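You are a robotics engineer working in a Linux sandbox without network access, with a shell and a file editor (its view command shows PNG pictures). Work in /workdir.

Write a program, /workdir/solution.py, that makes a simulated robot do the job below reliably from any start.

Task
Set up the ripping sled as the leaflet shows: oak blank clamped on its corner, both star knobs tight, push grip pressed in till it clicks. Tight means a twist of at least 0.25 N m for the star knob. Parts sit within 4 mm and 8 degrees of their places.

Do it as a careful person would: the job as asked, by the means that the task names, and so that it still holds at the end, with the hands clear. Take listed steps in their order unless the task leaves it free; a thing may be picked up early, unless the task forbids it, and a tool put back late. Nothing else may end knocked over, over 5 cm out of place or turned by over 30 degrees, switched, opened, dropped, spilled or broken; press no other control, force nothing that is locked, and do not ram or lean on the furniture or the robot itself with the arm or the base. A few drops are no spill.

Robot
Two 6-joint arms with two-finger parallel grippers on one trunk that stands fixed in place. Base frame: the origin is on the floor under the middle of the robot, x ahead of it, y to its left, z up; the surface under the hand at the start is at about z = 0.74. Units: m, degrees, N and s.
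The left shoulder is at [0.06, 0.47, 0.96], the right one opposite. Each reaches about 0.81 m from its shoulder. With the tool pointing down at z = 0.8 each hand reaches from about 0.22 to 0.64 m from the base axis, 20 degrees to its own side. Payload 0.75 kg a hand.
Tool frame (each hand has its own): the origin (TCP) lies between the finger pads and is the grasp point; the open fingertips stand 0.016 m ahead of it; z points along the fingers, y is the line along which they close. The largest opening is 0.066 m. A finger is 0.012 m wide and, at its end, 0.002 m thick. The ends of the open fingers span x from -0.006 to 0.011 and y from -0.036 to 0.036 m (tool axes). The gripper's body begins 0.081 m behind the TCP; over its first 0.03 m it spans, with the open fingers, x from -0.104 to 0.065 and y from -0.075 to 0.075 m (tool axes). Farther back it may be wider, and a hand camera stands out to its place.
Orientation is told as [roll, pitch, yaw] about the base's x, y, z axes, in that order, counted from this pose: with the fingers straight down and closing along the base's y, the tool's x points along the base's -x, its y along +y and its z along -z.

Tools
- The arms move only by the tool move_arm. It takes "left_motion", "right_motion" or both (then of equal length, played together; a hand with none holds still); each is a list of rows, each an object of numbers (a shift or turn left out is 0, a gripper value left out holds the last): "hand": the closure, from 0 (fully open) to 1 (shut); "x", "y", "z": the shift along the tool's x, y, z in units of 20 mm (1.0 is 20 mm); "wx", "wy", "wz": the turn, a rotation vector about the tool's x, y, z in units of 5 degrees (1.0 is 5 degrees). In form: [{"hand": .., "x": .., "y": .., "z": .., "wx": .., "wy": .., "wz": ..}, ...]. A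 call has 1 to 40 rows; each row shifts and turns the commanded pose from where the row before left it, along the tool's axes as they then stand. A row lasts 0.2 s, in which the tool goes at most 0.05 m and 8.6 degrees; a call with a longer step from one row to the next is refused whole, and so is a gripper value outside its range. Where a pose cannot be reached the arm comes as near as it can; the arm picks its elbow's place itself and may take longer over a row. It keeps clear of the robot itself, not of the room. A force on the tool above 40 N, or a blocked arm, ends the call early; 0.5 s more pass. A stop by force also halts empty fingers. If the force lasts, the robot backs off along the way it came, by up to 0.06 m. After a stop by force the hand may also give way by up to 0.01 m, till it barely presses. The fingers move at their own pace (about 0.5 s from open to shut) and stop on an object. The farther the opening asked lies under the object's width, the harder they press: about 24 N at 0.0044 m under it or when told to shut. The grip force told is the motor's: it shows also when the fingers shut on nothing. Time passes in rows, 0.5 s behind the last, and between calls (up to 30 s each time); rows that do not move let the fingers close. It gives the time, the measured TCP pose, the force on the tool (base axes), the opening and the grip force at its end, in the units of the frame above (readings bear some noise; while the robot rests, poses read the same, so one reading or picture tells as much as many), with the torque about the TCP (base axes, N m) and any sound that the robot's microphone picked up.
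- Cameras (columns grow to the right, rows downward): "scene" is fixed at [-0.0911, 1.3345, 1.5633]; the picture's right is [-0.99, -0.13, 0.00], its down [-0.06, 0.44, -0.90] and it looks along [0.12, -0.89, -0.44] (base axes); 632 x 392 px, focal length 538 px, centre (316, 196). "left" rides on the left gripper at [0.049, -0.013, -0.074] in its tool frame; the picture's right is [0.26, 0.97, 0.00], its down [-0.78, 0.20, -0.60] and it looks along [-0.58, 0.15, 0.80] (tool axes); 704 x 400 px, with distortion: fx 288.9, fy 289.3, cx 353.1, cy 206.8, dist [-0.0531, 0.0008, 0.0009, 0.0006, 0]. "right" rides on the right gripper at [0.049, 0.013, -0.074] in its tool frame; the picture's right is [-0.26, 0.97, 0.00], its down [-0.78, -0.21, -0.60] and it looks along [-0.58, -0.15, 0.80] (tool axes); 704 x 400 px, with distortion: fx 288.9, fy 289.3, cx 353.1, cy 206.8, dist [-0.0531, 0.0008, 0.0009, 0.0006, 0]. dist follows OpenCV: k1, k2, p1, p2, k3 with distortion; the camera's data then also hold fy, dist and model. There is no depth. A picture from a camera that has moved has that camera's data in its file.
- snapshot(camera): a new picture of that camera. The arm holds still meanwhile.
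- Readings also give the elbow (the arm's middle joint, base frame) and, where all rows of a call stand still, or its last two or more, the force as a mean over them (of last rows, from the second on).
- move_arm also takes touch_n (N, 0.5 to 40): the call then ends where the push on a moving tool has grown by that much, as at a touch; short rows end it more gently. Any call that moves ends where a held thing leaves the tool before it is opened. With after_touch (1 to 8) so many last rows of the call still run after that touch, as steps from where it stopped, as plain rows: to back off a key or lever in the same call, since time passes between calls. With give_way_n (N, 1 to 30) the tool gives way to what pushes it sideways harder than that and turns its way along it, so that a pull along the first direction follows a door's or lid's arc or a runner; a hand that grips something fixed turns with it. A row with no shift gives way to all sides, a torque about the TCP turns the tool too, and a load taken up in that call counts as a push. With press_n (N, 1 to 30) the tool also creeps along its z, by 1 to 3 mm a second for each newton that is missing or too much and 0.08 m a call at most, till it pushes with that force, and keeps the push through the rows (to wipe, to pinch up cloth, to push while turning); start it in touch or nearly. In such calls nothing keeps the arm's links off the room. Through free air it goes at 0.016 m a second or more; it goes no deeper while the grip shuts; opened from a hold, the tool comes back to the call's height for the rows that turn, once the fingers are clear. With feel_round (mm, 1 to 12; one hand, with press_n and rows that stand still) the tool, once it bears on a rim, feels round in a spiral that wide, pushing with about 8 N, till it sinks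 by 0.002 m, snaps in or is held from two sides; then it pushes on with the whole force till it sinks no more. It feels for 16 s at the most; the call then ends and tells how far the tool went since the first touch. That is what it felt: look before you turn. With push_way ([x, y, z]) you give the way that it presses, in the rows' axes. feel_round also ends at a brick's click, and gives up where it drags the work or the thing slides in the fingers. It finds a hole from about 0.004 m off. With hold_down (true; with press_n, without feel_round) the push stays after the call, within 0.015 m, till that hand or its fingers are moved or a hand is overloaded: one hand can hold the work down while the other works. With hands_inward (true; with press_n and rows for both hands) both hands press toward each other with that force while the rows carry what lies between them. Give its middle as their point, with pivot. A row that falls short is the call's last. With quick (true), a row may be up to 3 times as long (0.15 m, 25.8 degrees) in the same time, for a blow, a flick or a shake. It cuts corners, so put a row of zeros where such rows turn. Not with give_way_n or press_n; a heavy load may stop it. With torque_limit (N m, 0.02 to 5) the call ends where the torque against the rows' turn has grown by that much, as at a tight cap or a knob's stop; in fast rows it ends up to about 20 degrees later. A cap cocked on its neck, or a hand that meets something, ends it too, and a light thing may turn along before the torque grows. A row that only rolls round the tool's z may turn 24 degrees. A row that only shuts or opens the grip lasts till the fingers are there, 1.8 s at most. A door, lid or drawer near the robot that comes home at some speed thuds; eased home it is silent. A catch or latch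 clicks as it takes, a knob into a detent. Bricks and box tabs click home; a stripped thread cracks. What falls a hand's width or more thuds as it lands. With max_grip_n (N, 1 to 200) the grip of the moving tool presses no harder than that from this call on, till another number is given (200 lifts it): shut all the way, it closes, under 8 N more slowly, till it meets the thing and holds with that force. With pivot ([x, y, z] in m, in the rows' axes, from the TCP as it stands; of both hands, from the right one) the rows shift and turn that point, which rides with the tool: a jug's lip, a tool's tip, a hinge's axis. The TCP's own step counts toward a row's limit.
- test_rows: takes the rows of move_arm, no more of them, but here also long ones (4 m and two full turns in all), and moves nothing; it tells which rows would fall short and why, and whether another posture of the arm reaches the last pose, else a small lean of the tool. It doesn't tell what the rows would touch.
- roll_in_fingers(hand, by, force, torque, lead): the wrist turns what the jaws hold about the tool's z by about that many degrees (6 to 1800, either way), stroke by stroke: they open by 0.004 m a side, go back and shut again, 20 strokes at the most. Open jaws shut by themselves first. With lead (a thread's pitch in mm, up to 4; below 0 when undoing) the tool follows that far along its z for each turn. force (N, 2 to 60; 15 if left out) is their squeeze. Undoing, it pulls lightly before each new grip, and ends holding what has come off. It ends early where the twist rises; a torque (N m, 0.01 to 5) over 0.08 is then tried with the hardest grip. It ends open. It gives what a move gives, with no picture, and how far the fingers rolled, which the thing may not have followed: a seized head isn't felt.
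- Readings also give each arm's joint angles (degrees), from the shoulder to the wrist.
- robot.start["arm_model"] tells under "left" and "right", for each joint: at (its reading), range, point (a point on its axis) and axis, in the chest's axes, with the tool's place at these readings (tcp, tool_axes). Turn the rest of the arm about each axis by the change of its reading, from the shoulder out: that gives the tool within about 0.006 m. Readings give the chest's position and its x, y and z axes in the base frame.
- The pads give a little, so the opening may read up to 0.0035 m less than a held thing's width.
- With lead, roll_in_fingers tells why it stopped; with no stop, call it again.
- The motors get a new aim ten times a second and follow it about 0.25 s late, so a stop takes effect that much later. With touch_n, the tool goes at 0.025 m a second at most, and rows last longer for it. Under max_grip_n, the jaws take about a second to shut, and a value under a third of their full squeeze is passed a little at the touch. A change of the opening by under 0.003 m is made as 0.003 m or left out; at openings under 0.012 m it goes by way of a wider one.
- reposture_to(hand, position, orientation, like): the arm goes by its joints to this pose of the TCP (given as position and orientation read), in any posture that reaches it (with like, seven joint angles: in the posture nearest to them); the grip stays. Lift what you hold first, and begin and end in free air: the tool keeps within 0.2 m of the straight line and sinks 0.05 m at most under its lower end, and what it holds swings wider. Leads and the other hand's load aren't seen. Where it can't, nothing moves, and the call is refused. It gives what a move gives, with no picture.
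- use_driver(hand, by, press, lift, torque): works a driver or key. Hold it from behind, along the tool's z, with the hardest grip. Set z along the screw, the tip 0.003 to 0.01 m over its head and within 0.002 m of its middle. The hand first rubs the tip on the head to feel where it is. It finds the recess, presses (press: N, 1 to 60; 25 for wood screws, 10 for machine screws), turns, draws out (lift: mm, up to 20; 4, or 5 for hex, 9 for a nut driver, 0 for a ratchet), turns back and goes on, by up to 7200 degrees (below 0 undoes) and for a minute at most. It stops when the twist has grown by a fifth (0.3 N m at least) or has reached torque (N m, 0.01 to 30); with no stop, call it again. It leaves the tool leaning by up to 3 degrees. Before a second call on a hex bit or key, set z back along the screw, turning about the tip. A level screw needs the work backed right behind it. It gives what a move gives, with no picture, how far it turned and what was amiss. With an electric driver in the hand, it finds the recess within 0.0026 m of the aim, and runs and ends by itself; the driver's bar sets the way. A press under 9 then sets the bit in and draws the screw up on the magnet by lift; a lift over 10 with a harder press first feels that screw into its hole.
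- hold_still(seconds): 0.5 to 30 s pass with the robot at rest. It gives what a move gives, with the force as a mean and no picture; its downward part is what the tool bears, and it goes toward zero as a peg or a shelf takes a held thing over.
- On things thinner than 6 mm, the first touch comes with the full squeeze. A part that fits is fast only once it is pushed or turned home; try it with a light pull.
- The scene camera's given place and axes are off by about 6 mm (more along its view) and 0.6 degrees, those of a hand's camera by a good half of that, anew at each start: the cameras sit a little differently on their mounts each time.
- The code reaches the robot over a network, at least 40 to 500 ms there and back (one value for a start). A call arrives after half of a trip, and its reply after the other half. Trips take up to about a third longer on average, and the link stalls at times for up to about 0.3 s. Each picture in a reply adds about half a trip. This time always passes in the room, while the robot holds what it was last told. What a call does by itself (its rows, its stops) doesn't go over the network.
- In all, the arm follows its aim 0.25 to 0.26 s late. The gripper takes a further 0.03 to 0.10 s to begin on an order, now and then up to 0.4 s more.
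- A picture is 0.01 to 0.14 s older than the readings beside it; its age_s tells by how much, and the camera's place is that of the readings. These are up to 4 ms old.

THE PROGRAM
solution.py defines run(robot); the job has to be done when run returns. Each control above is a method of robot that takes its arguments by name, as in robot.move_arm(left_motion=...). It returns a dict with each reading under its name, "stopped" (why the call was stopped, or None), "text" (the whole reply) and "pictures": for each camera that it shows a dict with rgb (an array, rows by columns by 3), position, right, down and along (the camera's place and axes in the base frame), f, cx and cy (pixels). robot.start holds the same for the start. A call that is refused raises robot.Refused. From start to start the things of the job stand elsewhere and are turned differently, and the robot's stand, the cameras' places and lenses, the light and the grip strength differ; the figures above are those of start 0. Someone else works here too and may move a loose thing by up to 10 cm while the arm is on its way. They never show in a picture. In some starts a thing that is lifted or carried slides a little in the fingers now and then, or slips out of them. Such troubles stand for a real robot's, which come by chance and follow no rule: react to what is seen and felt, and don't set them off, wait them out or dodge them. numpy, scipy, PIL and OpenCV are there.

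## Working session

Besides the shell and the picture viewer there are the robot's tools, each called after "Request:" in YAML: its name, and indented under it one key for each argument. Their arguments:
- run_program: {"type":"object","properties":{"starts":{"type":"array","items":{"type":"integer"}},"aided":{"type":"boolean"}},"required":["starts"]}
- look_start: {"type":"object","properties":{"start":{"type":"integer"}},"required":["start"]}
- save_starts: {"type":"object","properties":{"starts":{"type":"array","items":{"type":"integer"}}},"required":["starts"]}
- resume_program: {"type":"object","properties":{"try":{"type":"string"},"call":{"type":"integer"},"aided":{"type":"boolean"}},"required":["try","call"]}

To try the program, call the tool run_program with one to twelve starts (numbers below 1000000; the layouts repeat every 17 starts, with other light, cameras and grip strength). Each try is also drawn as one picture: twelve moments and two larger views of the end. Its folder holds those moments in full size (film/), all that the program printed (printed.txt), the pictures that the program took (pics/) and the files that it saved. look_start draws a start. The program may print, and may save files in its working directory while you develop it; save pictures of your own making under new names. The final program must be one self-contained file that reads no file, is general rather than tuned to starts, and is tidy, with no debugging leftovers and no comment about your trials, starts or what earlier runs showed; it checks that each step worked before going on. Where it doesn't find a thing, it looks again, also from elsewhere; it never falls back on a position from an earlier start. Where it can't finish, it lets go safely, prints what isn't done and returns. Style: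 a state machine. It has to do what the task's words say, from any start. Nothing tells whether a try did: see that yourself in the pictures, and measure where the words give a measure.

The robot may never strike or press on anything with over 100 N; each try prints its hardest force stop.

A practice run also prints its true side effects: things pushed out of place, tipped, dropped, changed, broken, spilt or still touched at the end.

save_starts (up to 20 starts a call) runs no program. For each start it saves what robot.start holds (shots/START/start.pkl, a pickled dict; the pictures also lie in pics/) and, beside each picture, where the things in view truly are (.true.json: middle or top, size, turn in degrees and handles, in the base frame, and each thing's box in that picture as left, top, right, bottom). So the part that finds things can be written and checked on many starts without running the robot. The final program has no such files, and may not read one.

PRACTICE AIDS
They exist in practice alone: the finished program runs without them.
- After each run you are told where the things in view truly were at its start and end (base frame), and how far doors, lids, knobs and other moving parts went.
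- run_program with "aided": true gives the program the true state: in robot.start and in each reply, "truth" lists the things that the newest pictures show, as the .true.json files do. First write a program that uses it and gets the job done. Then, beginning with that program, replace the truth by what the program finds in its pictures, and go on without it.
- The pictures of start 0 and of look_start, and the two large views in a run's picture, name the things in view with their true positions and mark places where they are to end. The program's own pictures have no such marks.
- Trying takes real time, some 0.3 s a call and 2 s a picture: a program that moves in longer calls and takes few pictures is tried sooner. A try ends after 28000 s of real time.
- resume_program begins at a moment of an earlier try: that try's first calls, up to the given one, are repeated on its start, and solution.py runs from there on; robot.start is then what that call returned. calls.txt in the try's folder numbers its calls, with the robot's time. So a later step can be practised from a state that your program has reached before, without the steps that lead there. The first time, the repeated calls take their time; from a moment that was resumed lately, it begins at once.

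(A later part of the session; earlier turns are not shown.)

```bash
cd /workdir && cat src/k_hands.py
```

```text
from j_rig import *


# ---------------------------------------------------------------- handling

TIGHT = 0.25
# A hard squeeze pops a washer's thin rim out of the pads.
WASHER_SQUEEZE = 8


class Hands(Rig):
    """The motions that the job is made of."""

    def opening(self, hold, tool, most):
        """The widest opening, up to so much over the part's width, at which the hand can come and go."""
        poses = np.array([shift(*hold.way_out(tool) * way) @ tool for way in mm(0, 10, 22, 35)])
        widths = np.minimum(hold.width + np.arange(most, SLACK - MM, -4 * MM), OPEN)
        return max(widths, key=lambda width: min(self.space.gripper(poses, width).min(), 4 * MM))

    def approach(self, thing, hold, tool, sights=None):
        """Brings the open fingers to just short of a part, by a last look if there are earlier ones."""
        arm, around = hold.arm, self.chart([thing])
        whole, self.space = self.space, around
        width, out = self.opening(hold, tool, (12 if hold.shallow else 24) * MM), hold.way_out(tool)
        above = max((apply(thing.pose, thing.kind.cloud) - apply(tool, PAD)) @ UP) if out[2] == 1 else 0.02
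        self.space = whole
        self.travel(arm, arm.joints(shift(*out * (above + 0.022)) @ tool)[0], width)
        arm.glide(shift(*out * 0.018) @ tool)
        self.space = around
        if sights:
            self.locate(thing, [self.look(arm)] + sights)
            tool = thing.pose @ hold.grasp
        arm.glide(shift(*out * (4 if hold.shallow else 1) * MM) @ tool, 0.006)
        return tool

    def take(self, thing, hold, insist):
        """Takes a thing up; tells False, with nothing touched, if the hold doesn't suit the way it turns out to lie."""
        arm, planned = hold.arm, thing.pose @ hold.grasp
        self.use(arm)
        sights = self.view(arm, thing, planned[:3, :3])
        self.locate(thing, sights)
        tool = thing.pose @ hold.grasp
        before, now = strain(hold, self.chart([thing]), np.array([planned, tool]), Planner.LIFT)
        if now > before + 2 and not insist:
            return False
        tool = self.approach(thing, hold, tool, sights)
        arm.settle(tool, PAD, MM, 1.3 * MM, short=3 * MM * hold.shallow)
        if hold.shallow:
            arm.drop(arm.pose()[2, 3] - tool[2, 3] + 2 * MM)
            arm.bear(2, PAD)
        self.grasp(thing, hold)
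        thing.place(self.in_fingers(thing, hold), arm)
        hold.width = hold.least
        self.lift(thing, hold, Planner.LIFT)
        return True

    def lift(self, thing, hold, height):
        """Lifts what the fingers hold; lets go again if that is too heavy to be the part."""
        arm, tool = hold.arm, hold.arm.pose()
        arm.glide(shift(z=height) @ tool)
        self.check_grip(thing, hold)
        if arm.slack()[1] < -2.25 * DEG:
            arm.glide(tool)
            thing.place(thing.pose)
            self.withdraw(hold)
            raise Lost(thing)

    def grasp(self, thing, hold):
        arm = hold.arm
        arm.grip(0, WASHER_SQUEEZE if thing.kind is WASHER else 200)
        say("   grip", arm.width / MM, "of", hold.least / MM, "tool moved", gap(thing.pose @ hold.grasp, arm.pose()) / U6)  #dev
        if not hold.least - 4.5 * MM < arm.width < hold.width + 4 * MM:
            self.withdraw(hold)
            raise Trouble(f"the fingers missed the {thing.kind.name}")

    def in_fingers(self, thing, hold):
        """A thing's pose once the fingers have squared it up between them."""
        pad = hold.arm.pose() @ shift(*PAD)
        off = gap(pad, thing.pose @ hold.grasp @ shift(*PAD)) * [1, 0, 1, 0, 1, 0]
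        return pad @ nudge(off) @ inv(hold.shut @ shift(*PAD))

    def check_grip(self, thing, hold):
        if hold.arm.width < max(hold.width - 12 * MM, 4 * MM):
            raise Lost(thing)

    def release(self, hold):
        hold.arm.sync()
        hold.arm.grip(self.opening(hold, hold.arm.pose(), 12 * MM))

    def withdraw(self, hold):
        """Opens the fingers and takes them off the part."""
        self.release(hold)
        tool = hold.arm.pose()
        hold.arm.glide(shift(*hold.way_out(tool) * 0.035) @ tool, 0.01)
        self.remap()

    def hover(self, thing, hold, pose):
        """Brings a held part high over a pose, and looks how it sits in the fingers."""
        arm = hold.arm
        q, spare = arm.joints(np.array([shift(z=z) @ pose @ inv(thing.local) for z in mm(55, 40, 20)]))
        self.travel(arm, q[np.argmax(np.r_[spare[:-1] > 6 * MM, True])])
        self.check_grip(thing, hold)
        sight = self.look(arm)
        self.behold(thing, sight)
        return sight

    def lower(self, thing, goal, floor):
        """Lowers a held part, steering it gently, till it is so high over its goal or bears on something; gives its height."""
        arm, aim = thing.carrier, apply(goal, thing.kind.middle)
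        while thing.middle[2] > aim[2] + floor:
            before, askew = thing.middle, rotvec(goal[:3, :3] @ thing.pose[:3, :3].T)
            aside = unit((aim - before)[:2]) * np.clip(norm((aim - before)[:2]) - 0.7 * MM, 0, 1.2 * MM)
            turn = frame(rot(unit(askew) * np.clip(norm(askew) - 0.7 * DEG, 0, DEG)))
            down = min(4 * MM, before[2] - aim[2] - floor + 2 * MM)
            arm.follow([shift(*before + [*aside, -down]) @ turn @ shift(*-before) @ arm.pose()], 0.003)
            if thing.middle[2] > before[2] - MM:
                arm.bear(4, thing.local[:3, 3])
            say("      lower", (thing.middle - aim) / MM, gap(goal, thing.pose)[3:] / DEG, arm.slack() / DEG)  #dev
            if thing.middle[2] > before[2] - MM:
                break
        return thing.middle[2] - aim[2]

    def set_down(self, thing, hold, target):
        """Puts a held thing on the table."""
        arm = hold.arm
        arm.glide(shift(z=6 * MM) @ target @ inv(thing.local), 0.008)
        arm.settle(shift(z=4 * MM) @ target @ inv(thing.local), PAD, 2 * MM, 3 * MM, 3)
        height = self.lower(thing, target, -3 * MM)
        say("   set down", gap(target, thing.pose) / U6)  #dev
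        if height > 5 * MM:
            raise Trouble("the spot on the table isn't free")
        thing.place(shift(*(thing.middle - apply(target, thing.kind.middle))[:2]) @ target)
        self.withdraw(hold)

    def enter(self, thing, hold, seat, seated, aside):
        """Lines a held part up over its seat, which is given in the sled's frame, and starts it in; gives that in the room."""
        arm, goal, over = hold.arm, self.sled.pose @ seated, shift(*aside, seat.depth + 7 * MM)
        for _ in range(3):
            arm.glide(over @ goal @ inv(thing.local), 0.008)
            self.check_grip(thing, hold)
            goal = self.observe(thing, seated)
            if norm(gap(over @ goal, thing.pose) / [1, 1, 2, 12, 12, 12]) < 6 * MM:
                break
        mouth = shift(*aside, seat.depth) @ goal
        arm.settle(mouth @ inv(thing.local), thing.local[:3, 3], 0.4 * MM, 1.5 * MM, 9, 3 * MM)
        arm.drop(thing.pose[2, 3] - mouth[2, 3] + 1.5 * MM)
        say("   entered", (thing.pose - mouth)[:3, 3] / MM)  #dev
        return shift(*aside) @ goal

    def insert(self, thing, hold, seat, seated, aside):
        """Puts a held part into its seat; tells whether it went far enough in to be let go."""
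        arm, enough = hold.arm, min(seat.depth - 3.5 * MM, 6.5 * MM)
        goal = self.enter(thing, hold, seat, seated, aside)
        if self.lower(thing, goal, seat.ease - MM) > enough and thing.kind not in (WASHER, BLANK):
            arm.feel(8, 3)
            self.gauge.loosen(3 * MM, DEG)
            say("   felt", (thing.middle - apply(goal, thing.kind.middle)) / MM)  #dev
            self.lower(thing, shift(*(thing.pose - goal)[:2, 3]) @ goal, seat.ease - MM)
        self.check_grip(thing, hold)
        goal = self.observe(thing, seated)
        off = thing.middle - apply(goal, thing.kind.middle)
        say("   IN" if off[2] < enough else "   NOT IN", off / MM, gap(goal, thing.pose)[3:] / DEG)  #dev
        if thing.kind is BLANK and off[2] < enough:
            arm.settle(goal @ inv(thing.local), thing.local[:3, 3], 1.2 * MM, 2 * MM, 4)
        self.park(self.other(arm))
        return off[2] < enough

    def start_thread(self, thing, hold, seat, seated, aside):
        """Sets a held knob on its stud and turns it with a light push; tells whether the thread has caught it."""
        arm, point = hold.arm, apply(thing.local, mm(0, 0, 18))
        goal = self.enter(thing, hold, seat, seated, aside)
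        self.lower(thing, goal, seat.depth)
        arm.bear(3, point)
        say("   bears", (thing.pose - goal)[:3, 3] / MM)  #dev
        seat.turned = self.orbit(arm, point, 60 * DEG, 0.01, 3)
        say("   threaded", (thing.pose - goal)[:3, 3] / MM)  #dev
        if arm.is_held(point):
            return True
        self.orbit(arm, point, -seat.turned - 8 * DEG, 0.01)
        return False

    def push_home(self, thing, seat):
        """Presses on the top of a seated part with the shut fingertips till it clicks; tells whether it did."""
        self.remap(thing)
        top, pushes = apply(self.sled.pose @ seat.pose, [0, 0, thing.kind.cloud[:, 2].max()]), []
        tips = mm((-1.3, 0, 16), (8.4, 0, 16))
        for arm, yaw, tilt in itertools.product(self.arms, circle(12), np.arange(-48, 49, 6) * DEG):
            turn = rot_z(heading(top - arm.shoulder) + yaw) @ rot_y(tilt) @ DOWN
            point = tips[(tips @ turn[2]).argmin()] if tilt else tips.mean(0)
            hold = Hold(arm, thing.kind, inv(thing.pose) @ frame(turn, top - turn @ point), 0.0, 0)
            hold.cost = strain(hold, self.space, thing.pose @ hold.grasp, 0.04) + 2 * abs(math.sin(yaw))
            pushes.append((hold, point))
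        hold, point = min(pushes, key=lambda push: push[0].cost)
        if hold.cost == np.inf:
            raise Trouble(f"no hand can press on the {thing.kind.name}")
        arm = hold.arm
        self.use(arm)
        self.locate(thing, self.view(arm, thing, (thing.pose @ hold.grasp)[:3, :3]))
        tool = thing.pose @ hold.grasp
        self.travel(arm, arm.joints(shift(z=0.025) @ tool)[0], 0.0)
        arm.glide(shift(z=4 * MM) @ tool, 0.006)
        arm.settle(shift(z=3 * MM) @ tool, point, 0.8 * MM, 2 * MM)
        arm.glide(shift(z=-MM) @ tool, 0.003)
        self.link.clicked = False
        for force in (4, 8, 13, 18, 24, 30, 34):
            arm.bear(force, point)
            off = apply(arm.pose(), point) - apply(tool, point)
            say("   push", force, off / MM, np.array(arm.readings["wrist_force"]))  #dev
            if self.link.clicked or norm(off[:2]) > 7 * MM:
                break
        arm.sync()
        arm.glide(shift(z=0.03) @ arm.pose())
        self.gauge.loosen(2 * MM, DEG)
        return self.link.clicked

    def orbit(self, arm, point, angle, pace, force=0, **options):
        """Turns the hand clockwise round the upright through a point of it; gives how far it went before any stop."""
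        done = 0.0
        while abs(angle - done) > 3 * DEG:
            step = float(np.clip(angle - done, -65 * DEG, 65 * DEG))
            start, axis = arm.pose(), shift(*apply(arm.pose(), point))
            poses = [axis @ frame(rot_z(-a)) @ inv(axis) @ start for a in np.linspace(0, step, 8)[1:]]
            stopped = arm.follow(poses, pace, force, **options)
            went = -rotvec(arm.pose()[:3, :3] @ start[:3, :3].T)[2]
            say("      orbit", went / DEG, (apply(arm.pose(), point) - axis[:3, 3]) / MM, arm.slack() / DEG, "twist", self.twist(arm, point), stopped and self.link.reply["stopped"][:90])  #dev
            done += went
            if stopped or abs(went) < abs(step) / 2 or self.twist(arm, point) > 1.3 * TIGHT:
                break
        return done

    def twist(self, arm, point):
        """The torque against a clockwise turn round the upright through a point of the tool."""
        lever = arm.pose()[:3, :3] @ point
        return float(arm.readings["ft_torque"][2] - np.cross(lever, arm.readings["wrist_force"])[2])

    def spot_knob(self, thing, sights, rise):
        """Sets the place of a knob on its stud by pictures, given how sure its height is; tells whether it is there."""
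        pose = thing.pose
        starts = [pose @ frame(rot_z(a)) for a in np.arange(0, 60, 15) * DEG]
        match = best(lay_over(KNOB, start, resting(KNOB, start, 2, 10, rise, 0.5), sights, bodies(self.things, thing),
                              (6, 4, 2, 1.2, 0.8)) for start in starts)
        say("   knob", match.score, match.count, gap(pose, match.pose)[:3] / MM)  #dev
        shown("knob", (KNOB, match.pose))  #dev
        if match.merit > 0.42:
            thing.place(frame(pose[:3, :3], match.pose[:3, 3]), self.gauge)
        return match.merit > 0.42

    def regrip(self, thing, hold, seated):
        """Takes a knob on its stud anew, which is given in the sled's frame; gives the knob's axis as a point of the tool."""
        arm, pose = hold.arm, self.sled.pose @ seated
        pose[:2, 3] = thing.pose[:2, 3]
        tool, axis = pose @ hold.grasp, shift(*pose[:3, 3])
        thing.place(pose, self.gauge)
        back = rotvec(tool[:3, :3] @ arm.pose()[:3, :3].T)[2] % (2 * math.pi)
        off = gap(axis @ frame(rot_z(back)) @ inv(axis) @ arm.pose(), tool)
        near = norm(off[:3]) < 6 * MM and norm(off[3:]) < 6 * DEG and back < 270 * DEG
        if near:
            arm.follow([axis @ frame(rot_z(a - back)) @ inv(axis) @ tool for a in np.linspace(0, back, 25)[1:]], 0.03)
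        if not near or not self.spot_knob(thing, [self.look(arm)], 0.8):
            self.leave()
            self.use(arm)
            sights = self.view(arm, thing, tool[:3, :3])
            if self.fix(sights[0], 21) is None:
                self.regain(arm)
            thing.place(self.sled.pose @ seated, self.gauge)
            if not (self.spot_knob(thing, sights, 0.8) or self.spot_knob(thing, self.tour(arm, thing.middle, CLOSE_VIEWS), 3)):
                raise Lost(thing)
            self.approach(thing, hold, thing.pose @ hold.grasp)
            self.spot_knob(thing, [self.look(arm)], 0.8)
        arm.settle(thing.pose @ hold.grasp, PAD, MM, 1.5 * MM, 4)
        self.grasp(thing, hold)
        return apply(inv(arm.pose()), apply(self.in_fingers(thing, hold), mm(0, 0, 18)))

    def tighten(self, arm, point):
        """Turns a knob on by small steps, bearing down so that the sled stays; gives how far, and the most twist held."""
        arm.bear(8, point)
        turned, twists, held = 0.0, [0.0], 0.0
        while len(twists) < 15 and held < 2 * TIGHT:
            turned += self.orbit(arm, point, 3.5 * DEG, 0.005, 8)
            twists.append(self.twist(arm, point))
            held = max(held, min(twists[-2:]))
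        return turned, held

    def leave(self):
        """Lifts both hands clear of whatever they are close to."""
        self.remap()
        for arm in self.arms:
            if self.space.gripper(arm.pose(), arm.width) < 12 * MM:
                arm.glide(shift(z=0.035) @ arm.pose(), 0.01)
```

```bash
cd /workdir && cat src/l_job.py src/z_dev.py
```

```text
from k_hands import *


# ---------------------------------------------------------------- the job

def pair(kind, x, y, z, depth, **more):
    return [Seat(kind, x, side * y, z, depth, **more) for side in (1, -1)]


def leaflet():
    """The leaflet's steps in their order, each with its seats."""
    return [pair(VEE, -32, 70, -8, 8), pair(STOP, -32, 129, -14, 14), [Seat(GRIP, 38, 0, -12.8, 13)],
            pair(POST, 44, 70, -13, 13), [Seat(BLANK, -32, 0, 29, 30, roll=45)], pair(BAR, 10, 70, 50, 26),
            pair(WASHER, 10, 70, 66, 10, ease=5.5), pair(KNOB, 10, 70, 67.5, 8.5, ease=7.3, sweep=4)]


# Where to aim beside a seat's middle, try after try, in millimetres.
ROSETTE = mm((0, 0), (0, 0), (0, 1.3), (0, -1.3), (1.3, 0), (-1.3, 0))


class Job:
    """The state machine. Each state is a method that gives the next one."""

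    MOST_TROUBLES = 10
    MOST_SEARCHES = 3
    MOST_STOPS = 12
    MOST_STATES = 900

    def __init__(self, robot):
        self.rig, self.steps = Hands(robot), leaflet()
        self.foreman = Foreman(self.rig, self.steps)
        self.plan, self.seat, self.seated, self.trouble, self.lost = Plan(), None, None, None, None
        self.troubles = self.doubts = self.tries = self.searches = 0

    def run(self, state):
        for _ in range(self.MOST_STATES):
            say(state.__name__.upper(), "t", round(LOG.get("clock", 0)))  #dev
            keep(self, state)  #dev
            try:
                state = state()
            except (Trouble, ValueError) as trouble:
                say("TROUBLE", trouble, "" if isinstance(trouble, Trouble) else "CRASH" + traceback.format_exc())  #dev
                self.trouble, self.troubles = trouble, self.troubles + 1
                state = self.recover if self.troubles <= self.MOST_TROUBLES else None
            if state is None:
                break
        self.finish()

    def open_seats(self):
        return next(filter(None, ([seat for seat in step if not seat.done] for step in self.steps)), [])

    def survey(self):
        """Finds the sled, sets the arms by it, and finds the parts and what else stands on the table."""
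        sights = self.rig.calibrate()
        self.rig.take_stock(sights)
        self.rig.map_table(sights)
        self.rig.fill_gaps(sights)
        return self.choose

    def choose(self):
        """Settles what is to be done next."""
        seats, foreman = self.open_seats(), self.foreman
        if not seats:
            return None
        self.seat, self.tries = next((seat for seat in seats if seat.thing), seats[0]), 0
        if self.seat.thing:
            return self.click if self.seat.kind is GRIP else self.tighten if self.seat.tight else self.screw
        if max(foreman.stops.values(), default=0) > self.MOST_STOPS:
            self.trouble = f"no hand gets the {self.seat.kind.name} to its seat"
            return None
        if self.searches >= self.MOST_SEARCHES:
            return None
        if not self.rig.missing and not foreman.loose(self.seat.kind):
            self.rig.missing.append(Thing(self.seat.kind, self.rig.sled.pose))
        if self.rig.missing:
            return self.seek
        self.plan = foreman.next_move(seats)
        if self.plan is None:
            self.plan = Plan()
            raise Lost(foreman.loose(self.seat.kind)[0])
        tell_plan(self.plan)  #dev
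        return self.fetch

    def seek(self):
        """Looks for a part that is missing; one that isn't needed yet is looked for again when its turn comes."""
        thing = self.rig.missing[0]
        if not self.rig.seek(thing.kind, thing.middle, self.searches) and thing.kind is self.seat.kind:
            self.searches += 1
            raise Trouble(f"the {thing.kind.name} isn't to be found")
        self.rig.missing.remove(thing)
        return self.choose

    def fetch(self):
        """Takes the part up."""
        plan = self.plan
        self.foreman.shunned.append(plan.thing.pose @ plan.hold.grasp)
        if self.rig.take(plan.thing, plan.hold, self.doubts > 1):
            self.doubts = 0
            return self.carry
        self.foreman.shunned.pop()
        self.doubts += 1
        return self.choose

    def carry(self):
        """Brings the part over its goal; plans anew if it has slid in the fingers or the sled has moved."""
        rig, plan = self.rig, self.plan
        thing, hold, sled = plan.thing, plan.hold, rig.sled.pose
        over = shift(z=plan.seat.depth if plan.seat else 0)
        sight = rig.hover(thing, hold, over @ plan.target)
        if plan.seat and thing.kind is not BLANK and rig.fix(sight, 21) is None:
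            rig.regain(hold.arm)
            rig.hover(thing, hold, over @ rig.sled.pose @ inv(sled) @ plan.target)
        if plan.seat:
            plan.target = rig.sled.pose @ inv(sled) @ plan.target
        slid = gap(hold.shut, inv(thing.local))
        if norm(slid[3:]) > 7 * DEG or norm(slid[:3]) > 5 * MM or norm(gap(sled, rig.sled.pose)[:2]) > 8 * MM:
            hold.grasp = hold.shut = inv(thing.local)
            hold.cost = 0.0
            planner, seats = self.foreman.planner(thing), self.foreman.seats(thing.kind)
            other = planner.way([hold], plan.seat) if plan.seat else planner.indirect([hold], seats[0])
            if other.hold:
                self.plan = other
                tell_plan(self.plan)  #dev
                return self.carry
        return self.insert if plan.seat else self.set_down

    def set_down(self):
        """Puts the part on the table, to be taken anew."""
        self.foreman.stops[self.plan.thing.kind] += 1
        self.rig.set_down(self.plan.thing, self.plan.hold, self.plan.target)
        return self.choose

    def insert(self):
        """Puts the part into its seat and lets go of it."""
        rig, plan = self.rig, self.plan
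        thing, hold, self.seat = plan.thing, plan.hold, plan.seat
        self.seated, aside = inv(rig.sled.pose) @ plan.target, ROSETTE[self.tries % len(ROSETTE)]
        self.tries, rig.link.clicked = self.tries + 1, False
        put_in = rig.start_thread if thing.kind is KNOB else rig.insert
        if not put_in(thing, hold, plan.seat, self.seated, aside) and not (thing.kind is GRIP and rig.link.clicked):
            if self.tries > len(ROSETTE):
                raise Trouble(f"the {thing.kind.name} doesn't go in")
            hold.arm.sync()
            hold.arm.glide(shift(z=plan.seat.depth + 0.01 + (plan.target - thing.pose)[2, 3]) @ hold.arm.pose(), 0.006)
            plan.target = rig.sled.pose @ self.seated
            return self.carry
        thing.place(thing.pose, rig.gauge)
        rig.withdraw(hold)
        if thing.kind is KNOB:
            self.seat.thing = thing
            return self.screw
        return self.check

    def check(self):
        """Looks whether the part sits in its seat; if it doesn't, it counts as loose again."""
        rig, plan = self.rig, self.plan
        clicked = plan.thing.kind is GRIP and rig.link.clicked
        if not rig.is_seated(plan.hold.arm, plan.thing, self.seated) and not clicked:
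            raise Trouble(f"the {plan.thing.kind.name} isn't in its seat")
        self.seat.thing = plan.thing
        return self.click if plan.thing.kind is GRIP and not clicked else self.tick

    def tick(self):
        """Ticks the seat off."""
        say("DONE", self.seat.kind.name)  #dev
        self.seat.done, self.foreman.shunned, self.foreman.stops = True, [], collections.Counter()
        self.troubles = self.searches = 0
        return self.choose

    def click(self):
        """Presses the push grip in till it clicks."""
        if not self.rig.push_home(self.seat.thing, self.seat):
            raise Trouble("the push grip hasn't clicked")
        return self.tick

    def take_knob(self):
        """Takes hold of the knob on its stud for a stroke; gives the hold, the stroke's angle and the knob's axis."""
        rig, seat = self.rig, self.seat
        if seat.stroke is None:
            seat.stroke = self.foreman.planner(seat.thing).stroke(seat)
            say("STROKE", seat.stroke[0].arm.side, seat.stroke[1] / DEG, float(seat.stroke[0].cost), "tilt", math.degrees(math.acos(-seat.stroke[0].grasp[2, 2])))  #dev
        hold, angle = seat.stroke
        return hold, angle, rig.regrip(seat.thing, hold, shift(z=max(seat.height, 0)) @ seat.pose)

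    def screw(self):
        """Gives the knob one stroke."""
        rig, seat = self.rig, self.seat
        hold, angle, point = self.take_knob()
        hold.arm.bear(2, point)
        went = rig.orbit(hold.arm, point, angle, 0.02, 2, **({"torque_limit": 0.2} if seat.height < 0.7 * PITCH else {}))
        seat.turned += went
        say("   turned", seat.turned / DEG)  #dev
        rig.release(hold)
        if seat.height < -seat.ease:
            raise Trouble("the star knob doesn't get tight")
        return self.tighten if went < angle - 4 * DEG else self.screw

    def tighten(self):
        """Turns the knob on till it is tight. The other knob, if that was tight before, is then tried once more."""
        rig, seat = self.rig, self.seat
        hold, _, point = self.take_knob()
        went, twist = rig.tighten(hold.arm, point)
        seat.turned += went
        say("   TWIST", twist, "after", went / DEG, "in all", seat.turned / DEG)  #dev
        rig.release(hold)
        if twist < 1.6 * TIGHT:
            return self.screw
        rig.leave()
        if seat.height > 3 * MM:
            raise Trouble("the star knob binds before it is down")
        for twin in self.steps[-1]:
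            twin.done = twin.done and seat.tight
        seat.tight = True
        return self.tick

    def recover(self):
        """Gets the hands free after a trouble."""
        rig = self.rig
        if len(rig.things) < 2:
            return self.survey
        self.lost = self.trouble.thing if isinstance(self.trouble, Lost) else None
        for arm in rig.arms:
            arm.sync()
            load, pinching = rig.load(arm), arm.hand > 0.9 and arm.width > 4 * MM
            if load and pinching and load is not self.lost:
                return self.put_aside
            if pinching:
                arm.grip(min(arm.width + 12 * MM, OPEN))
            self.lost = load or self.lost
        rig.leave()
        return self.write_off if self.lost else self.choose

    def put_aside(self):
        """Plans to set down the part that a hand still holds after a trouble."""
        thing, hold = self.plan.thing, self.plan.hold
        self.rig.bare[footprints([Thing(thing.kind, self.plan.target)], self.rig.table, 0.01)] = False
        self.rig.lift(thing, hold, 0.03)
        hold.grasp, hold.shut, hold.cost = inv(thing.local), inv(thing.local), 0.0
        plan = self.foreman.planner(thing).indirect([hold], self.foreman.seats(thing.kind)[0])
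        self.plan, self.tries = plan if plan.hold else self.plan, 0
        return self.carry

    def write_off(self):
        """Deals with a part that isn't where it was: one that fell right over its seat may have dropped into it."""
        rig, plan, lost = self.rig, self.plan, self.lost
        if lost.carrier in rig.arms and plan.seat and norm((lost.pose - plan.target)[:2, 3]) < 0.02:
            lost.place(lost.pose)
            self.seat, self.seated = plan.seat, inv(rig.sled.pose) @ plan.target
            return self.check
        if not any(seat.thing is lost and seat.turned > 4 * math.pi for seat in self.steps[-1]):
            self.foreman.vacate(lost)
            rig.miss(lost)
        return self.choose

    def finish(self):
        """Lets go of all, takes the hands away, and tells what isn't done."""
        rig = self.rig
        try:
            for arm in rig.arms:
                if rig.load(arm):
                    rig.lower(rig.load(arm), shift(z=rig.table), 0)
                    rig.load(arm).place(rig.load(arm).pose)
                if arm.hand > 0.9:
                    arm.grip(min(arm.width + 12 * MM, OPEN))
            rig.leave()
            for arm in rig.arms:
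                rig.park(arm)
        except Trouble as trouble:
            print("The hands couldn't be taken away:", trouble)
        undone = [seat.kind.name for step in self.steps for seat in step if not seat.done]
        print(f"Not done: {', '.join(undone)} ({self.trouble})" if undone else "The sled is set up.")


def run(robot):
    return debug(robot)  #dev
    job = Job(robot)
    job.run(job.survey)
import pickle, io, time, traceback, os  #dev
ALL = {kind.name: kind for kind in KINDS + [SLED]}  #dev
RESUME = None  #dev
def PATCH(job):  #dev
    if job.plan.hold: job.plan.hold.__dict__.setdefault("shallow", False)  #dev
    if not hasattr(job.rig, "missing"): job.rig.missing = [Thing(job.missed[0], shift(*job.missed[1]) @ shift(*-job.missed[0].middle))] if job.missed else []  #dev
class Saver(pickle.Pickler):  #dev
    def persistent_id(self, o):  #dev
        if isinstance(o, Kind): return o.name  #dev
        if isinstance(o, (Space, Trouble, Sight)): return "none"  #dev
        if isinstance(o, dict) and "pictures" in o: return "reply"  #dev
        if o is LOG["robot"]: return "robot"  #dev
        if o is LOG.get("clutter") or o is LOG.get("bare"): return "clutter" if o is LOG["clutter"] else "bare"  #dev
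class Loader(pickle.Unpickler):  #dev
    def persistent_load(self, name): return ALL.get(name) or LOG.get(name)  #dev
    def find_class(self, module, name): return globals()[name] if name in globals() and name[0].isupper() else super().find_class(module, name)  #dev
def flat(o):  #dev
    return type(o).__name__, o.__dict__  #dev
def rebuild(name):  #dev
    return globals()[name].__new__(globals()[name])  #dev
def keep(job, state):  #dev
    import sys, types  #dev
    module = sys.modules.setdefault(Job.__module__, types.ModuleType(Job.__module__)); module.__dict__.update({k: v for k, v in globals().items() if isinstance(v, type)})  #dev
    LOG["clutter"], LOG["bare"] = job.rig.clutter, job.rig.bare  #dev
    f = io.BytesIO(); Saver(f).dump(job); LOG.setdefault("keeps", {})[LOG["count"]] = (state.__name__, f.getvalue())  #dev
def tell_plan(plan):  #dev
    tilt = lambda T: round(math.degrees(math.acos(min(1, -T[2, 2]))))  #dev
    say("PLAN", plan.thing.kind.name, plan.thing.middle / MM, plan.hold.arm.side, "tilt", tilt(plan.thing.pose @ plan.hold.grasp), ">" if plan.seat else "~", tilt(plan.target @ plan.hold.grasp), "pad", apply(plan.hold.grasp, PAD) / MM, "cost", float(plan.cost), "to", plan.target[:3, 3] / MM)  #dev
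def debug(robot):  #dev
    LOG["robot"], LOG["reply"] = robot, robot.start; t0 = time.process_time()  #dev
    if not RESUME:  #dev
        job = Job(robot); state = job.survey  #dev
    else:  #dev
        old = min((pickle.load(open(f"/workdir/v/ck/{name}.pkl", "rb")) for name in RESUME), key=lambda old: abs(old["clock"] - robot.start["clock"])); LOG.update(clutter=old["clutter"], bare=old["bare"], count=old["call"])  #dev
        job = Loader(io.BytesIO(old["data"])).load(); PATCH(job); job.rig.remap(); state = getattr(job, old["state"]); say("RESUMED", old["call"], old["clock"], robot.start["clock"])  #dev
    try:  #dev
        job.run(state)  #dev
    except Exception:  #dev
        say("CRASH", traceback.format_exc())  #dev
    finally:  #dev
        say("END cpu", round(time.process_time() - t0), "t", round(LOG.get("clock", 0)))  #dev
        del LOG["robot"], LOG["reply"]; pickle.dump(LOG, open("log.pkl", "wb")); open("log.txt", "w").write("\n".join(LOG["text"]) + "\n")  #dev
        print("\n".join(line[:150] for line in LOG["text"] if any(w in line for w in ("TROUBLE", "END", "NOT IN", "REFUSED", "SLID", "TWIST")) ) + "".join(line[-700:] for line in LOG["text"] if "CRASH" in line))  #dev
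```

```bash
cd /workdir && cat src/e_parts.py src/g_space.py
```

```text
from d_hand import *


# ---------------------------------------------------------------- the kit, in millimetres

def mm(*values):
    return np.array(values, float) * MM


def box_shape(size_x, size_y, height, x=0.0, cavities=(), spacing=1.5):
    shape = Shape(spacing * MM)
    outline = rectangle(*mm(size_x, size_y, x))
    shape.cage(outline, 0, height * MM)
    shape.solid(prism_planes(outline, 0, height * MM), cavities)
    return shape


def sled_shape():
    """The origin is the middle of the plate's top; the holes for posts and grip are on its +x side."""
    shape, cavities = Shape(3 * MM), []
    plate = rectangle(*mm(129, 300))
    shape.loop(plate, 0)
    shape.circle(*mm(6.05, 0, 38, 0))
    for side in (-1, 1):
        for size_x, size_y, y, depth in ((49.3, 37.3, 70, 8), (31.2, 17.2, 129, 14)):
            pocket = rectangle(*mm(size_x, size_y, -32, side * y))
            shape.loop(pocket, 0)
            shape.loop(pocket, -depth * MM)
            cavities.append(prism_planes(pocket, -depth * MM, 0.01))
        stud = mm(10, side * 70)
        shape.circle(*mm(6.25, 0, 44, side * 70))
        shape.lathe([mm(3.95, 40), mm(3.95, 74)], *stud)
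        shape.circle(*mm(3.1, 76), *stud)
        shape.solid(prism_planes(polygon(3.95 * MM, *stud), 0, 75.5 * MM))
    shape.solid(prism_planes(plate, -18 * MM, 0), cavities)
    return shape


def vee_shape():
    shape = Shape(1.5 * MM)
    profile = mm((-24, 0), (24, 0), (24, 29.8), (14, 29.8), (0, 15.8), (-14, 29.8), (-24, 29.8))
    for (x, z), (x0, z0) in zip(profile, np.roll(profile, 1, 0)):
        shape.line((x, -18 * MM, z), (x, 18 * MM, z))
        for y in mm(-18, 18):
            shape.line((x, y, z), (x0, y, z0))
    groove = np.array([[1, 0, -1, -15.8 * MM], [-1, 0, -1, -15.8 * MM]]) / math.sqrt(2)
    shape.solid(prism_planes(rectangle(*mm(48, 36)), 0, 29.8 * MM), [groove])
    return shape


def post_shape():
    shape = Shape(1.2 * MM)
    shape.rod(*mm(5.7, 0, 13))
    shape.rod(*mm(11, 13, 62))
    shape.lathe(mm((3.95, 62), (3.95, 73)))
    shape.circle(*mm(3.95, 62))
    shape.circle(*mm(2.55, 74.8))
    shape.solid(prism_planes(polygon(3.95 * MM), *mm(62, 74)))
    return shape


def grip_shape():
    shape = Shape(1.2 * MM)
    profile = mm((12.2, 12.8), (11.4, 19), (9.4, 24), (9.3, 37), (10.8, 44), (14.3, 50), (16.6, 55), (17.4, 60),
                 (17.2, 65), (16.4, 69), (14.5, 72), (9.6, 75.3), (4, 77.3))
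    shape.rod(*mm(5.95, 0, 12.8))
    shape.circle(*profile[0])
    shape.lathe(profile)
    for radius, z0, z1 in ((11.6, 12.8, 18), (9, 18, 74), (13.8, 50, 71.5), (16.2, 55, 68.5)):
        shape.solid(prism_planes(polygon(radius * MM), *mm(z0, z1)))
    return shape


def bar_shape():
    """The origin lies under the stud's hole; the hole for the heel post's pin is on its +x side."""
    shape = box_shape(100.3, 23.8, 15.9, -4)
    for x in (0, 34):
        shape.circle(*mm(4.95, 15.9, x))
    return shape


def washer_shape():
    shape = Shape(1.0 * MM)
    shape.circle(*mm(12.1, 2))
    shape.circle(*mm(4.5, 2))
    shape.solid(prism_planes(polygon(11.8 * MM), 0, 1.8 * MM))
    return shape


def knob_shape():
    """A lobe points along x."""
    shape = Shape(1.2 * MM)
    angle = np.arange(96) * 2 * math.pi / 96
    for mean, z in ((16.75, 23), (18.3, 12.8)):
        radius = mean + 1.57 * np.cos(6 * angle)
        rim = np.c_[radius * np.cos(angle), radius * np.sin(angle), np.full(96, z)] * MM
        shape.add(rim, unit(np.roll(rim, -1, 0) - np.roll(rim, 1, 0)))
    shape.circle(*mm(6.4, 23))
    shape.circle(*mm(4.4, 23))
    shape.circle(*mm(5.1, 0))
    shape.rod(*mm(9.05, 0, 7.3))
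    shape.solid(prism_planes(polygon(9 * MM), *mm(7.3, 13.3)))
    shape.solid(prism_planes(polygon(19.4 * MM, sides=6), *mm(13.3, 22.8)))
    return shape


def blank_shape():
    """The origin is the blank's middle; it is long along y."""
    shape = Shape(2.5 * MM)
    outline = rectangle(*mm(29.2, 238.3))
    shape.cage(outline, *mm(-14.6, 14.6))
    shape.solid(prism_planes(outline, *mm(-14.6, 14.6)))
    return shape


def rack_shape():
    shape = box_shape(176, 36, 18, spacing=2.5)
    for x in (-65, 65):
        shape.circle(*mm(6.5, 18, x))
    return shape


def rail_shape():
    """The holder of the washers: a flat foot with a ridge along it."""
    shape = box_shape(90, 40, 4, spacing=2)
    ridge = rectangle(*mm(90, 8))
    shape.loop(ridge, 12 * MM)
    shape.solid(prism_planes(ridge, 0, 12 * MM))
    return shape


def rest(height, about_x=0, about_y=0):
    return frame(rot_y(about_y * DEG) @ rot_x(about_x * DEG), (0, 0, height * MM))


class Kind:
    """One kind of thing.

    tint: its log red and log blue against green, beside the table's; rests: the ways it can lie, the usual one
    first; turns: how many turns about its z leave it the same; flips: the same for turns about its x or y;
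    pinches: where the fingers may take it: the point between the pads, their axis, the width there, a demerit;
    leans: it may well lie askew; rim: the fingers can take it all round, though it doesn't look the same.
    """

    def __init__(self, name, shape, tint, rests, turns, flips=(1, 1), pinches=(), count=1, leans=False, rim=False):
        self.name, self.shape, self.tint, self.rests, self.turns = name, shape, tint, rests, turns
        self.pinches, self.count, self.leans, self.round = pinches, count, leans, turns > 12
        self.cloud = shape.cloud()
        self.middle = np.round((self.cloud.min(0) + self.cloud.max(0)) / 2, 5)
        self.radius = float(np.linalg.norm(self.cloud - self.middle, axis=1).max())
        self.alike = np.array([shift(*self.middle) @ frame(rot_z(a) @ rot_y(b) @ rot_x(c)) @ shift(*-self.middle)
                               for a in circle(turns) for b in circle(flips[1]) for c in circle(flips[0])])
        self.as_good = np.array([frame(rot_z(a)) for a in circle(24)]) if rim else self.alike

    def lying(self, pose):
        """The number of the rest that this pose comes nearest to."""
        return int(np.argmax([((way @ self.alike)[:, 2, :3] @ pose[2, :3]).max() for way in self.rests]))


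SLED = Kind("sled", sled_shape(), (0.12, -0.27), [rest(21)], 1)
RACK = Kind("rack", rack_shape(), (0.16, -0.26), [rest(0)], 2)
RAIL = Kind("washer rail", rail_shape(), (0.17, -0.28), [rest(0)], 2)
VEE = Kind("vee block", vee_shape(), (0.28, -0.21), [rest(0), rest(24, 0, 90), rest(18, 90), rest(29.8, 180)], 2,
           count=2, pinches=[((0, 0, 15), "y", 36, 0), ((15, 0, 19), "y", 36, 2), ((0, 0, 17), "x", 48, 0.3)])
STOP = Kind("end stop", box_shape(29.4, 15.4, 51.7), (0.74, -0.23), [rest(0), rest(7.7, 90), rest(14.7, 0, 90)], 2, (2, 1),
            count=2, pinches=[((0, 0, z), axis, width, (z - 26) / 20)
                              for z in (26, 35, 44) for axis, width in (("y", 16), ("x", 30))])
GRIP = Kind("push grip", grip_shape(), (0.28, -0.2), [rest(10.1, 0, 83)], 24,
            leans=True, pinches=[((0, 0, 21), "y", 21.6, 0), ((0, 0, 29), "y", 18.8, 0), ((0, 0, 61), "y", 34.8, 1)])
POST = Kind("heel post", post_shape(), (0.23, -0.33), [rest(0), rest(11, 0, 90)], 24,
            count=2, pinches=[((0, 0, z), "y", 22, (z - 28) / 20) for z in (28, 40, 52)])
BLANK = Kind("blank", blank_shape(), (0.21, -0.38), [rest(15)], 2, (1, 4),
             pinches=[((0, y, 0), "x", 30, y / 12) for y in (0, 22)])
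BAR = Kind("clamp bar", bar_shape(), (0.7, -0.07), [rest(0), rest(54.2, 0, -90), rest(11.9, 90)], 1, (2, 1),
           count=2, pinches=[((x, 0, 8.5), "y", 24, abs(x) / 25) for x in (0, 17, -22)] + [((-20, 0, 8), "z", 16, 2)])
WASHER = Kind("washer", washer_shape(), (0, 0), [rest(0), rest(5, 0, 38)], 24,
              count=2, leans=True, pinches=[((0, 0, 1), "y", 24, 0)])
KNOB = Kind("star knob", knob_shape(), (0, 0), [rest(0), rest(8.4, 0, 60), rest(19, 0, 90), rest(23, 180)], 6,
            count=2, rim=True, pinches=[((0, 0, 18), "y", 38.5, 0), ((0, 0, 15.5), "y", 38.5, 3), ((0, 0, 3), "y", 18, 1)])
KINDS = [RACK, RAIL, BLANK, BAR, VEE, STOP, POST, GRIP, KNOB, WASHER]
from f_arm import *


# ---------------------------------------------------------------- free space

GRIPPER_BOXES = [((-25, 25), (-75, 75), (-108, -81)), ((25, 66), (-30, 30), (-100, -68)),
                 ((-106, -25), (-24, 24), (-150, -98)), ((-30, 30), (-32, 32), (-215, -108))]
# A finger's sections: z, then its span in x and its span out from the pad.
FINGER_SECTIONS = np.array([(16, -1.3, 8.4, 0, 2.3), (-34, -19.5, 19, 5, 24), (-50, -25, 28, 6.5, 28), (-81, -25, 22, 8, 32)])


def skin(spans, spacing):
    """Points on the faces of a box."""
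    axes = [np.linspace(a, b, max(2, round((b - a) / spacing) + 1)) for a, b in spans]
    grid = np.stack(np.meshgrid(*axes), -1).reshape(-1, 3)
    return grid[np.isclose(grid[:, :, None], np.array(spans)[None]).any((1, 2))]


def finger_skin():
    """Points all over a finger, in millimetres; toward its root they keep a margin round it."""
    rings = []
    for z in np.r_[16, 12, 8:-76:-6]:
        x0, x1, y0, y1 = (np.interp(-z, -FINGER_SECTIONS[:, 0], column) for column in FINGER_SECTIONS[:, 1:].T)
        margin = np.interp(-z, (-12, 30), (0, 2.5))
        ring = skin(((x0 - margin, x1 + margin), (y0, y1 + margin), (z - 100, z + 100)), 5.5)
        rings.append(ring[ring[:, 2] == np.unique(ring[:, 2])[1]] * [1, 1, 0] + [0, 0, z])
    return np.vstack(rings)


def gripper_shape():
    """The gripper and its nearly shut fingers, with room to spare."""
    shape = Shape(20 * MM)
    for x, y, z in np.array(GRIPPER_BOXES + [((-25, 28), (-40, 40), (-81, -20)), ((-5, 10), (-18, 18), (-20, 6))]) * MM:
        outline = rectangle(np.ptp(x) + 0.02, np.ptp(y) + 0.02, x.mean(), y.mean())
        shape.cage(outline, z[0] - 0.01, z[1] + 0.01)
        shape.solid(prism_planes(outline, z[0] - 0.01, z[1] + 0.01))
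    return shape


GRIPPER = gripper_shape()
BODY_SKIN = np.vstack([skin(spans, 13) for spans in GRIPPER_BOXES]) * MM
BODY_MARGIN = 5 * MM
FINGER_SKIN = finger_skin()
FINGER_TIP = FINGER_SKIN[FINGER_SKIN[:, 2] == 16]
# The front edge of the platform that the arms stand on, with room to spare: its x and z.
PLATFORM = (0.178, 0.85)


def solid_span(planes, x, y):
    """How low and how high a convex solid reaches over these spots; beside it, infinity and minus infinity."""
    room = planes[:, 3] - x[..., None] * planes[:, 0] - y[..., None] * planes[:, 1]
    slope = np.where(np.abs(planes[:, 2]) < 1e-6, 1e-6, planes[:, 2])
    top = np.where(slope > 0, room / slope, np.inf).min(-1)
    bottom = np.where(slope < 0, room / slope, -np.inf).max(-1)
    return np.where(top > bottom, bottom, np.inf), np.where(top > bottom, top, -np.inf)


class Space:
    """How far any point is from the table and from what stands on it."""

    CELL = 2.5 * MM
    LAYER = 3 * MM
    CORNER = np.array([0.0, -0.8])
    X, Y = np.meshgrid(np.arange(400) * CELL + CORNER[0], np.arange(640) * CELL + CORNER[1], indexing="ij")
    FAR = 0.04

    def __init__(self, table, clutter, bare, bodies, hollow=False):
        self.table = table
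        self.heights = np.maximum(clutter, np.float32((self.X < PLATFORM[0]) * (PLATFORM[1] - table)))
        for shape, pose in bodies:
            self.stamp(self.heights, shape, shift(z=-table) @ pose, hollow)
        self.open = cv2.distanceTransform(np.uint8(bare & (self.heights < MM)), cv2.DIST_L2, 3) * self.CELL
        self.levels = np.r_[np.arange(40) * self.LAYER, 0.12 + np.arange(16) * 4 * self.LAYER]
        self.distance = np.empty((len(self.levels),) + self.X.shape, np.float16)
        below = np.zeros(self.X.shape, np.float32)
        for k, level in enumerate(self.levels):
            beside = cv2.distanceTransform((self.heights < level).astype(np.uint8), cv2.DIST_L2, 3) * self.CELL
            rise = level - self.levels[max(k - 1, 0)]
            below = np.minimum(np.minimum(np.maximum(beside - self.CELL / 2, 0), below + rise), self.FAR)
            self.distance[k] = below

    @classmethod
    def cells(cls, points):
        index = np.rint((points[..., :2] - cls.CORNER) / cls.CELL).astype(np.intp)
        return np.clip(index[..., 0], 0, cls.X.shape[0] - 1), np.clip(index[..., 1], 0, cls.X.shape[1] - 1)

    @classmethod
    def stamp(cls, heights, shape, pose, hollow=False):
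        rows, cols = cls.cells(apply(pose, shape.cloud()))
        area = np.s_[max(rows.min() - 8, 0):rows.max() + 9, max(cols.min() - 8, 0):cols.max() + 9]
        for planes, cavities in shape.solids:
            placed = moved_planes(planes, pose)
            placed[:, 3] += 0.6 * MM * (1 - np.abs(placed[:, 2]))
            tops = solid_span(placed, cls.X[area], cls.Y[area])[1]
            for cavity in cavities if hollow else ():
                low, high = solid_span(moved_planes(cavity, pose), cls.X[area], cls.Y[area])
                tops = np.where(high > tops, np.minimum(low, tops), tops)
            heights[area] = np.maximum(heights[area], tops)

    def clear(self, poses, points):
        """For each pose, the least distance of these points of it from anything; below zero within something."""
        where = np.float32(points) @ np.float32(poses[..., :3, :3]).swapaxes(-1, -2) + np.float32(poses[..., None, :3, 3])
        rows, cols = self.cells(where)
        z = where[..., 2] - self.table
        layer = np.clip(np.searchsorted(self.levels, z) - 1, 0, len(self.levels) - 1)
        over = z - self.heights[rows, cols]
        return np.minimum(self.distance[layer, rows, cols] + self.LAYER / 2, over).min(-1)

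    def bears(self, poses, points, levels):
        """For each pose, whether there is ground at its level, or above it, under all of these points of it."""
        where = points @ poses[..., :3, :3].swapaxes(-1, -2) + poses[..., None, :3, 3]
        return self.heights[self.cells(where)].min(-1) + self.table > levels

    def room(self, poses, points):
        """For each pose, how much bare table there is all round under these points of it."""
        return self.open[self.cells(points @ poses[:, :3, :3].swapaxes(1, 2) + poses[:, None, :3, 3])].min(1)

    def gripper(self, poses, width):
        """The fingers' clearance, or what the body's counts for, whose place is less sure."""
        fingers = self.clear(poses, np.vstack(on_fingers(FINGER_SKIN, width)))
        return np.minimum(fingers, 0.6 * (self.clear(poses, BODY_SKIN) - BODY_MARGIN))
```

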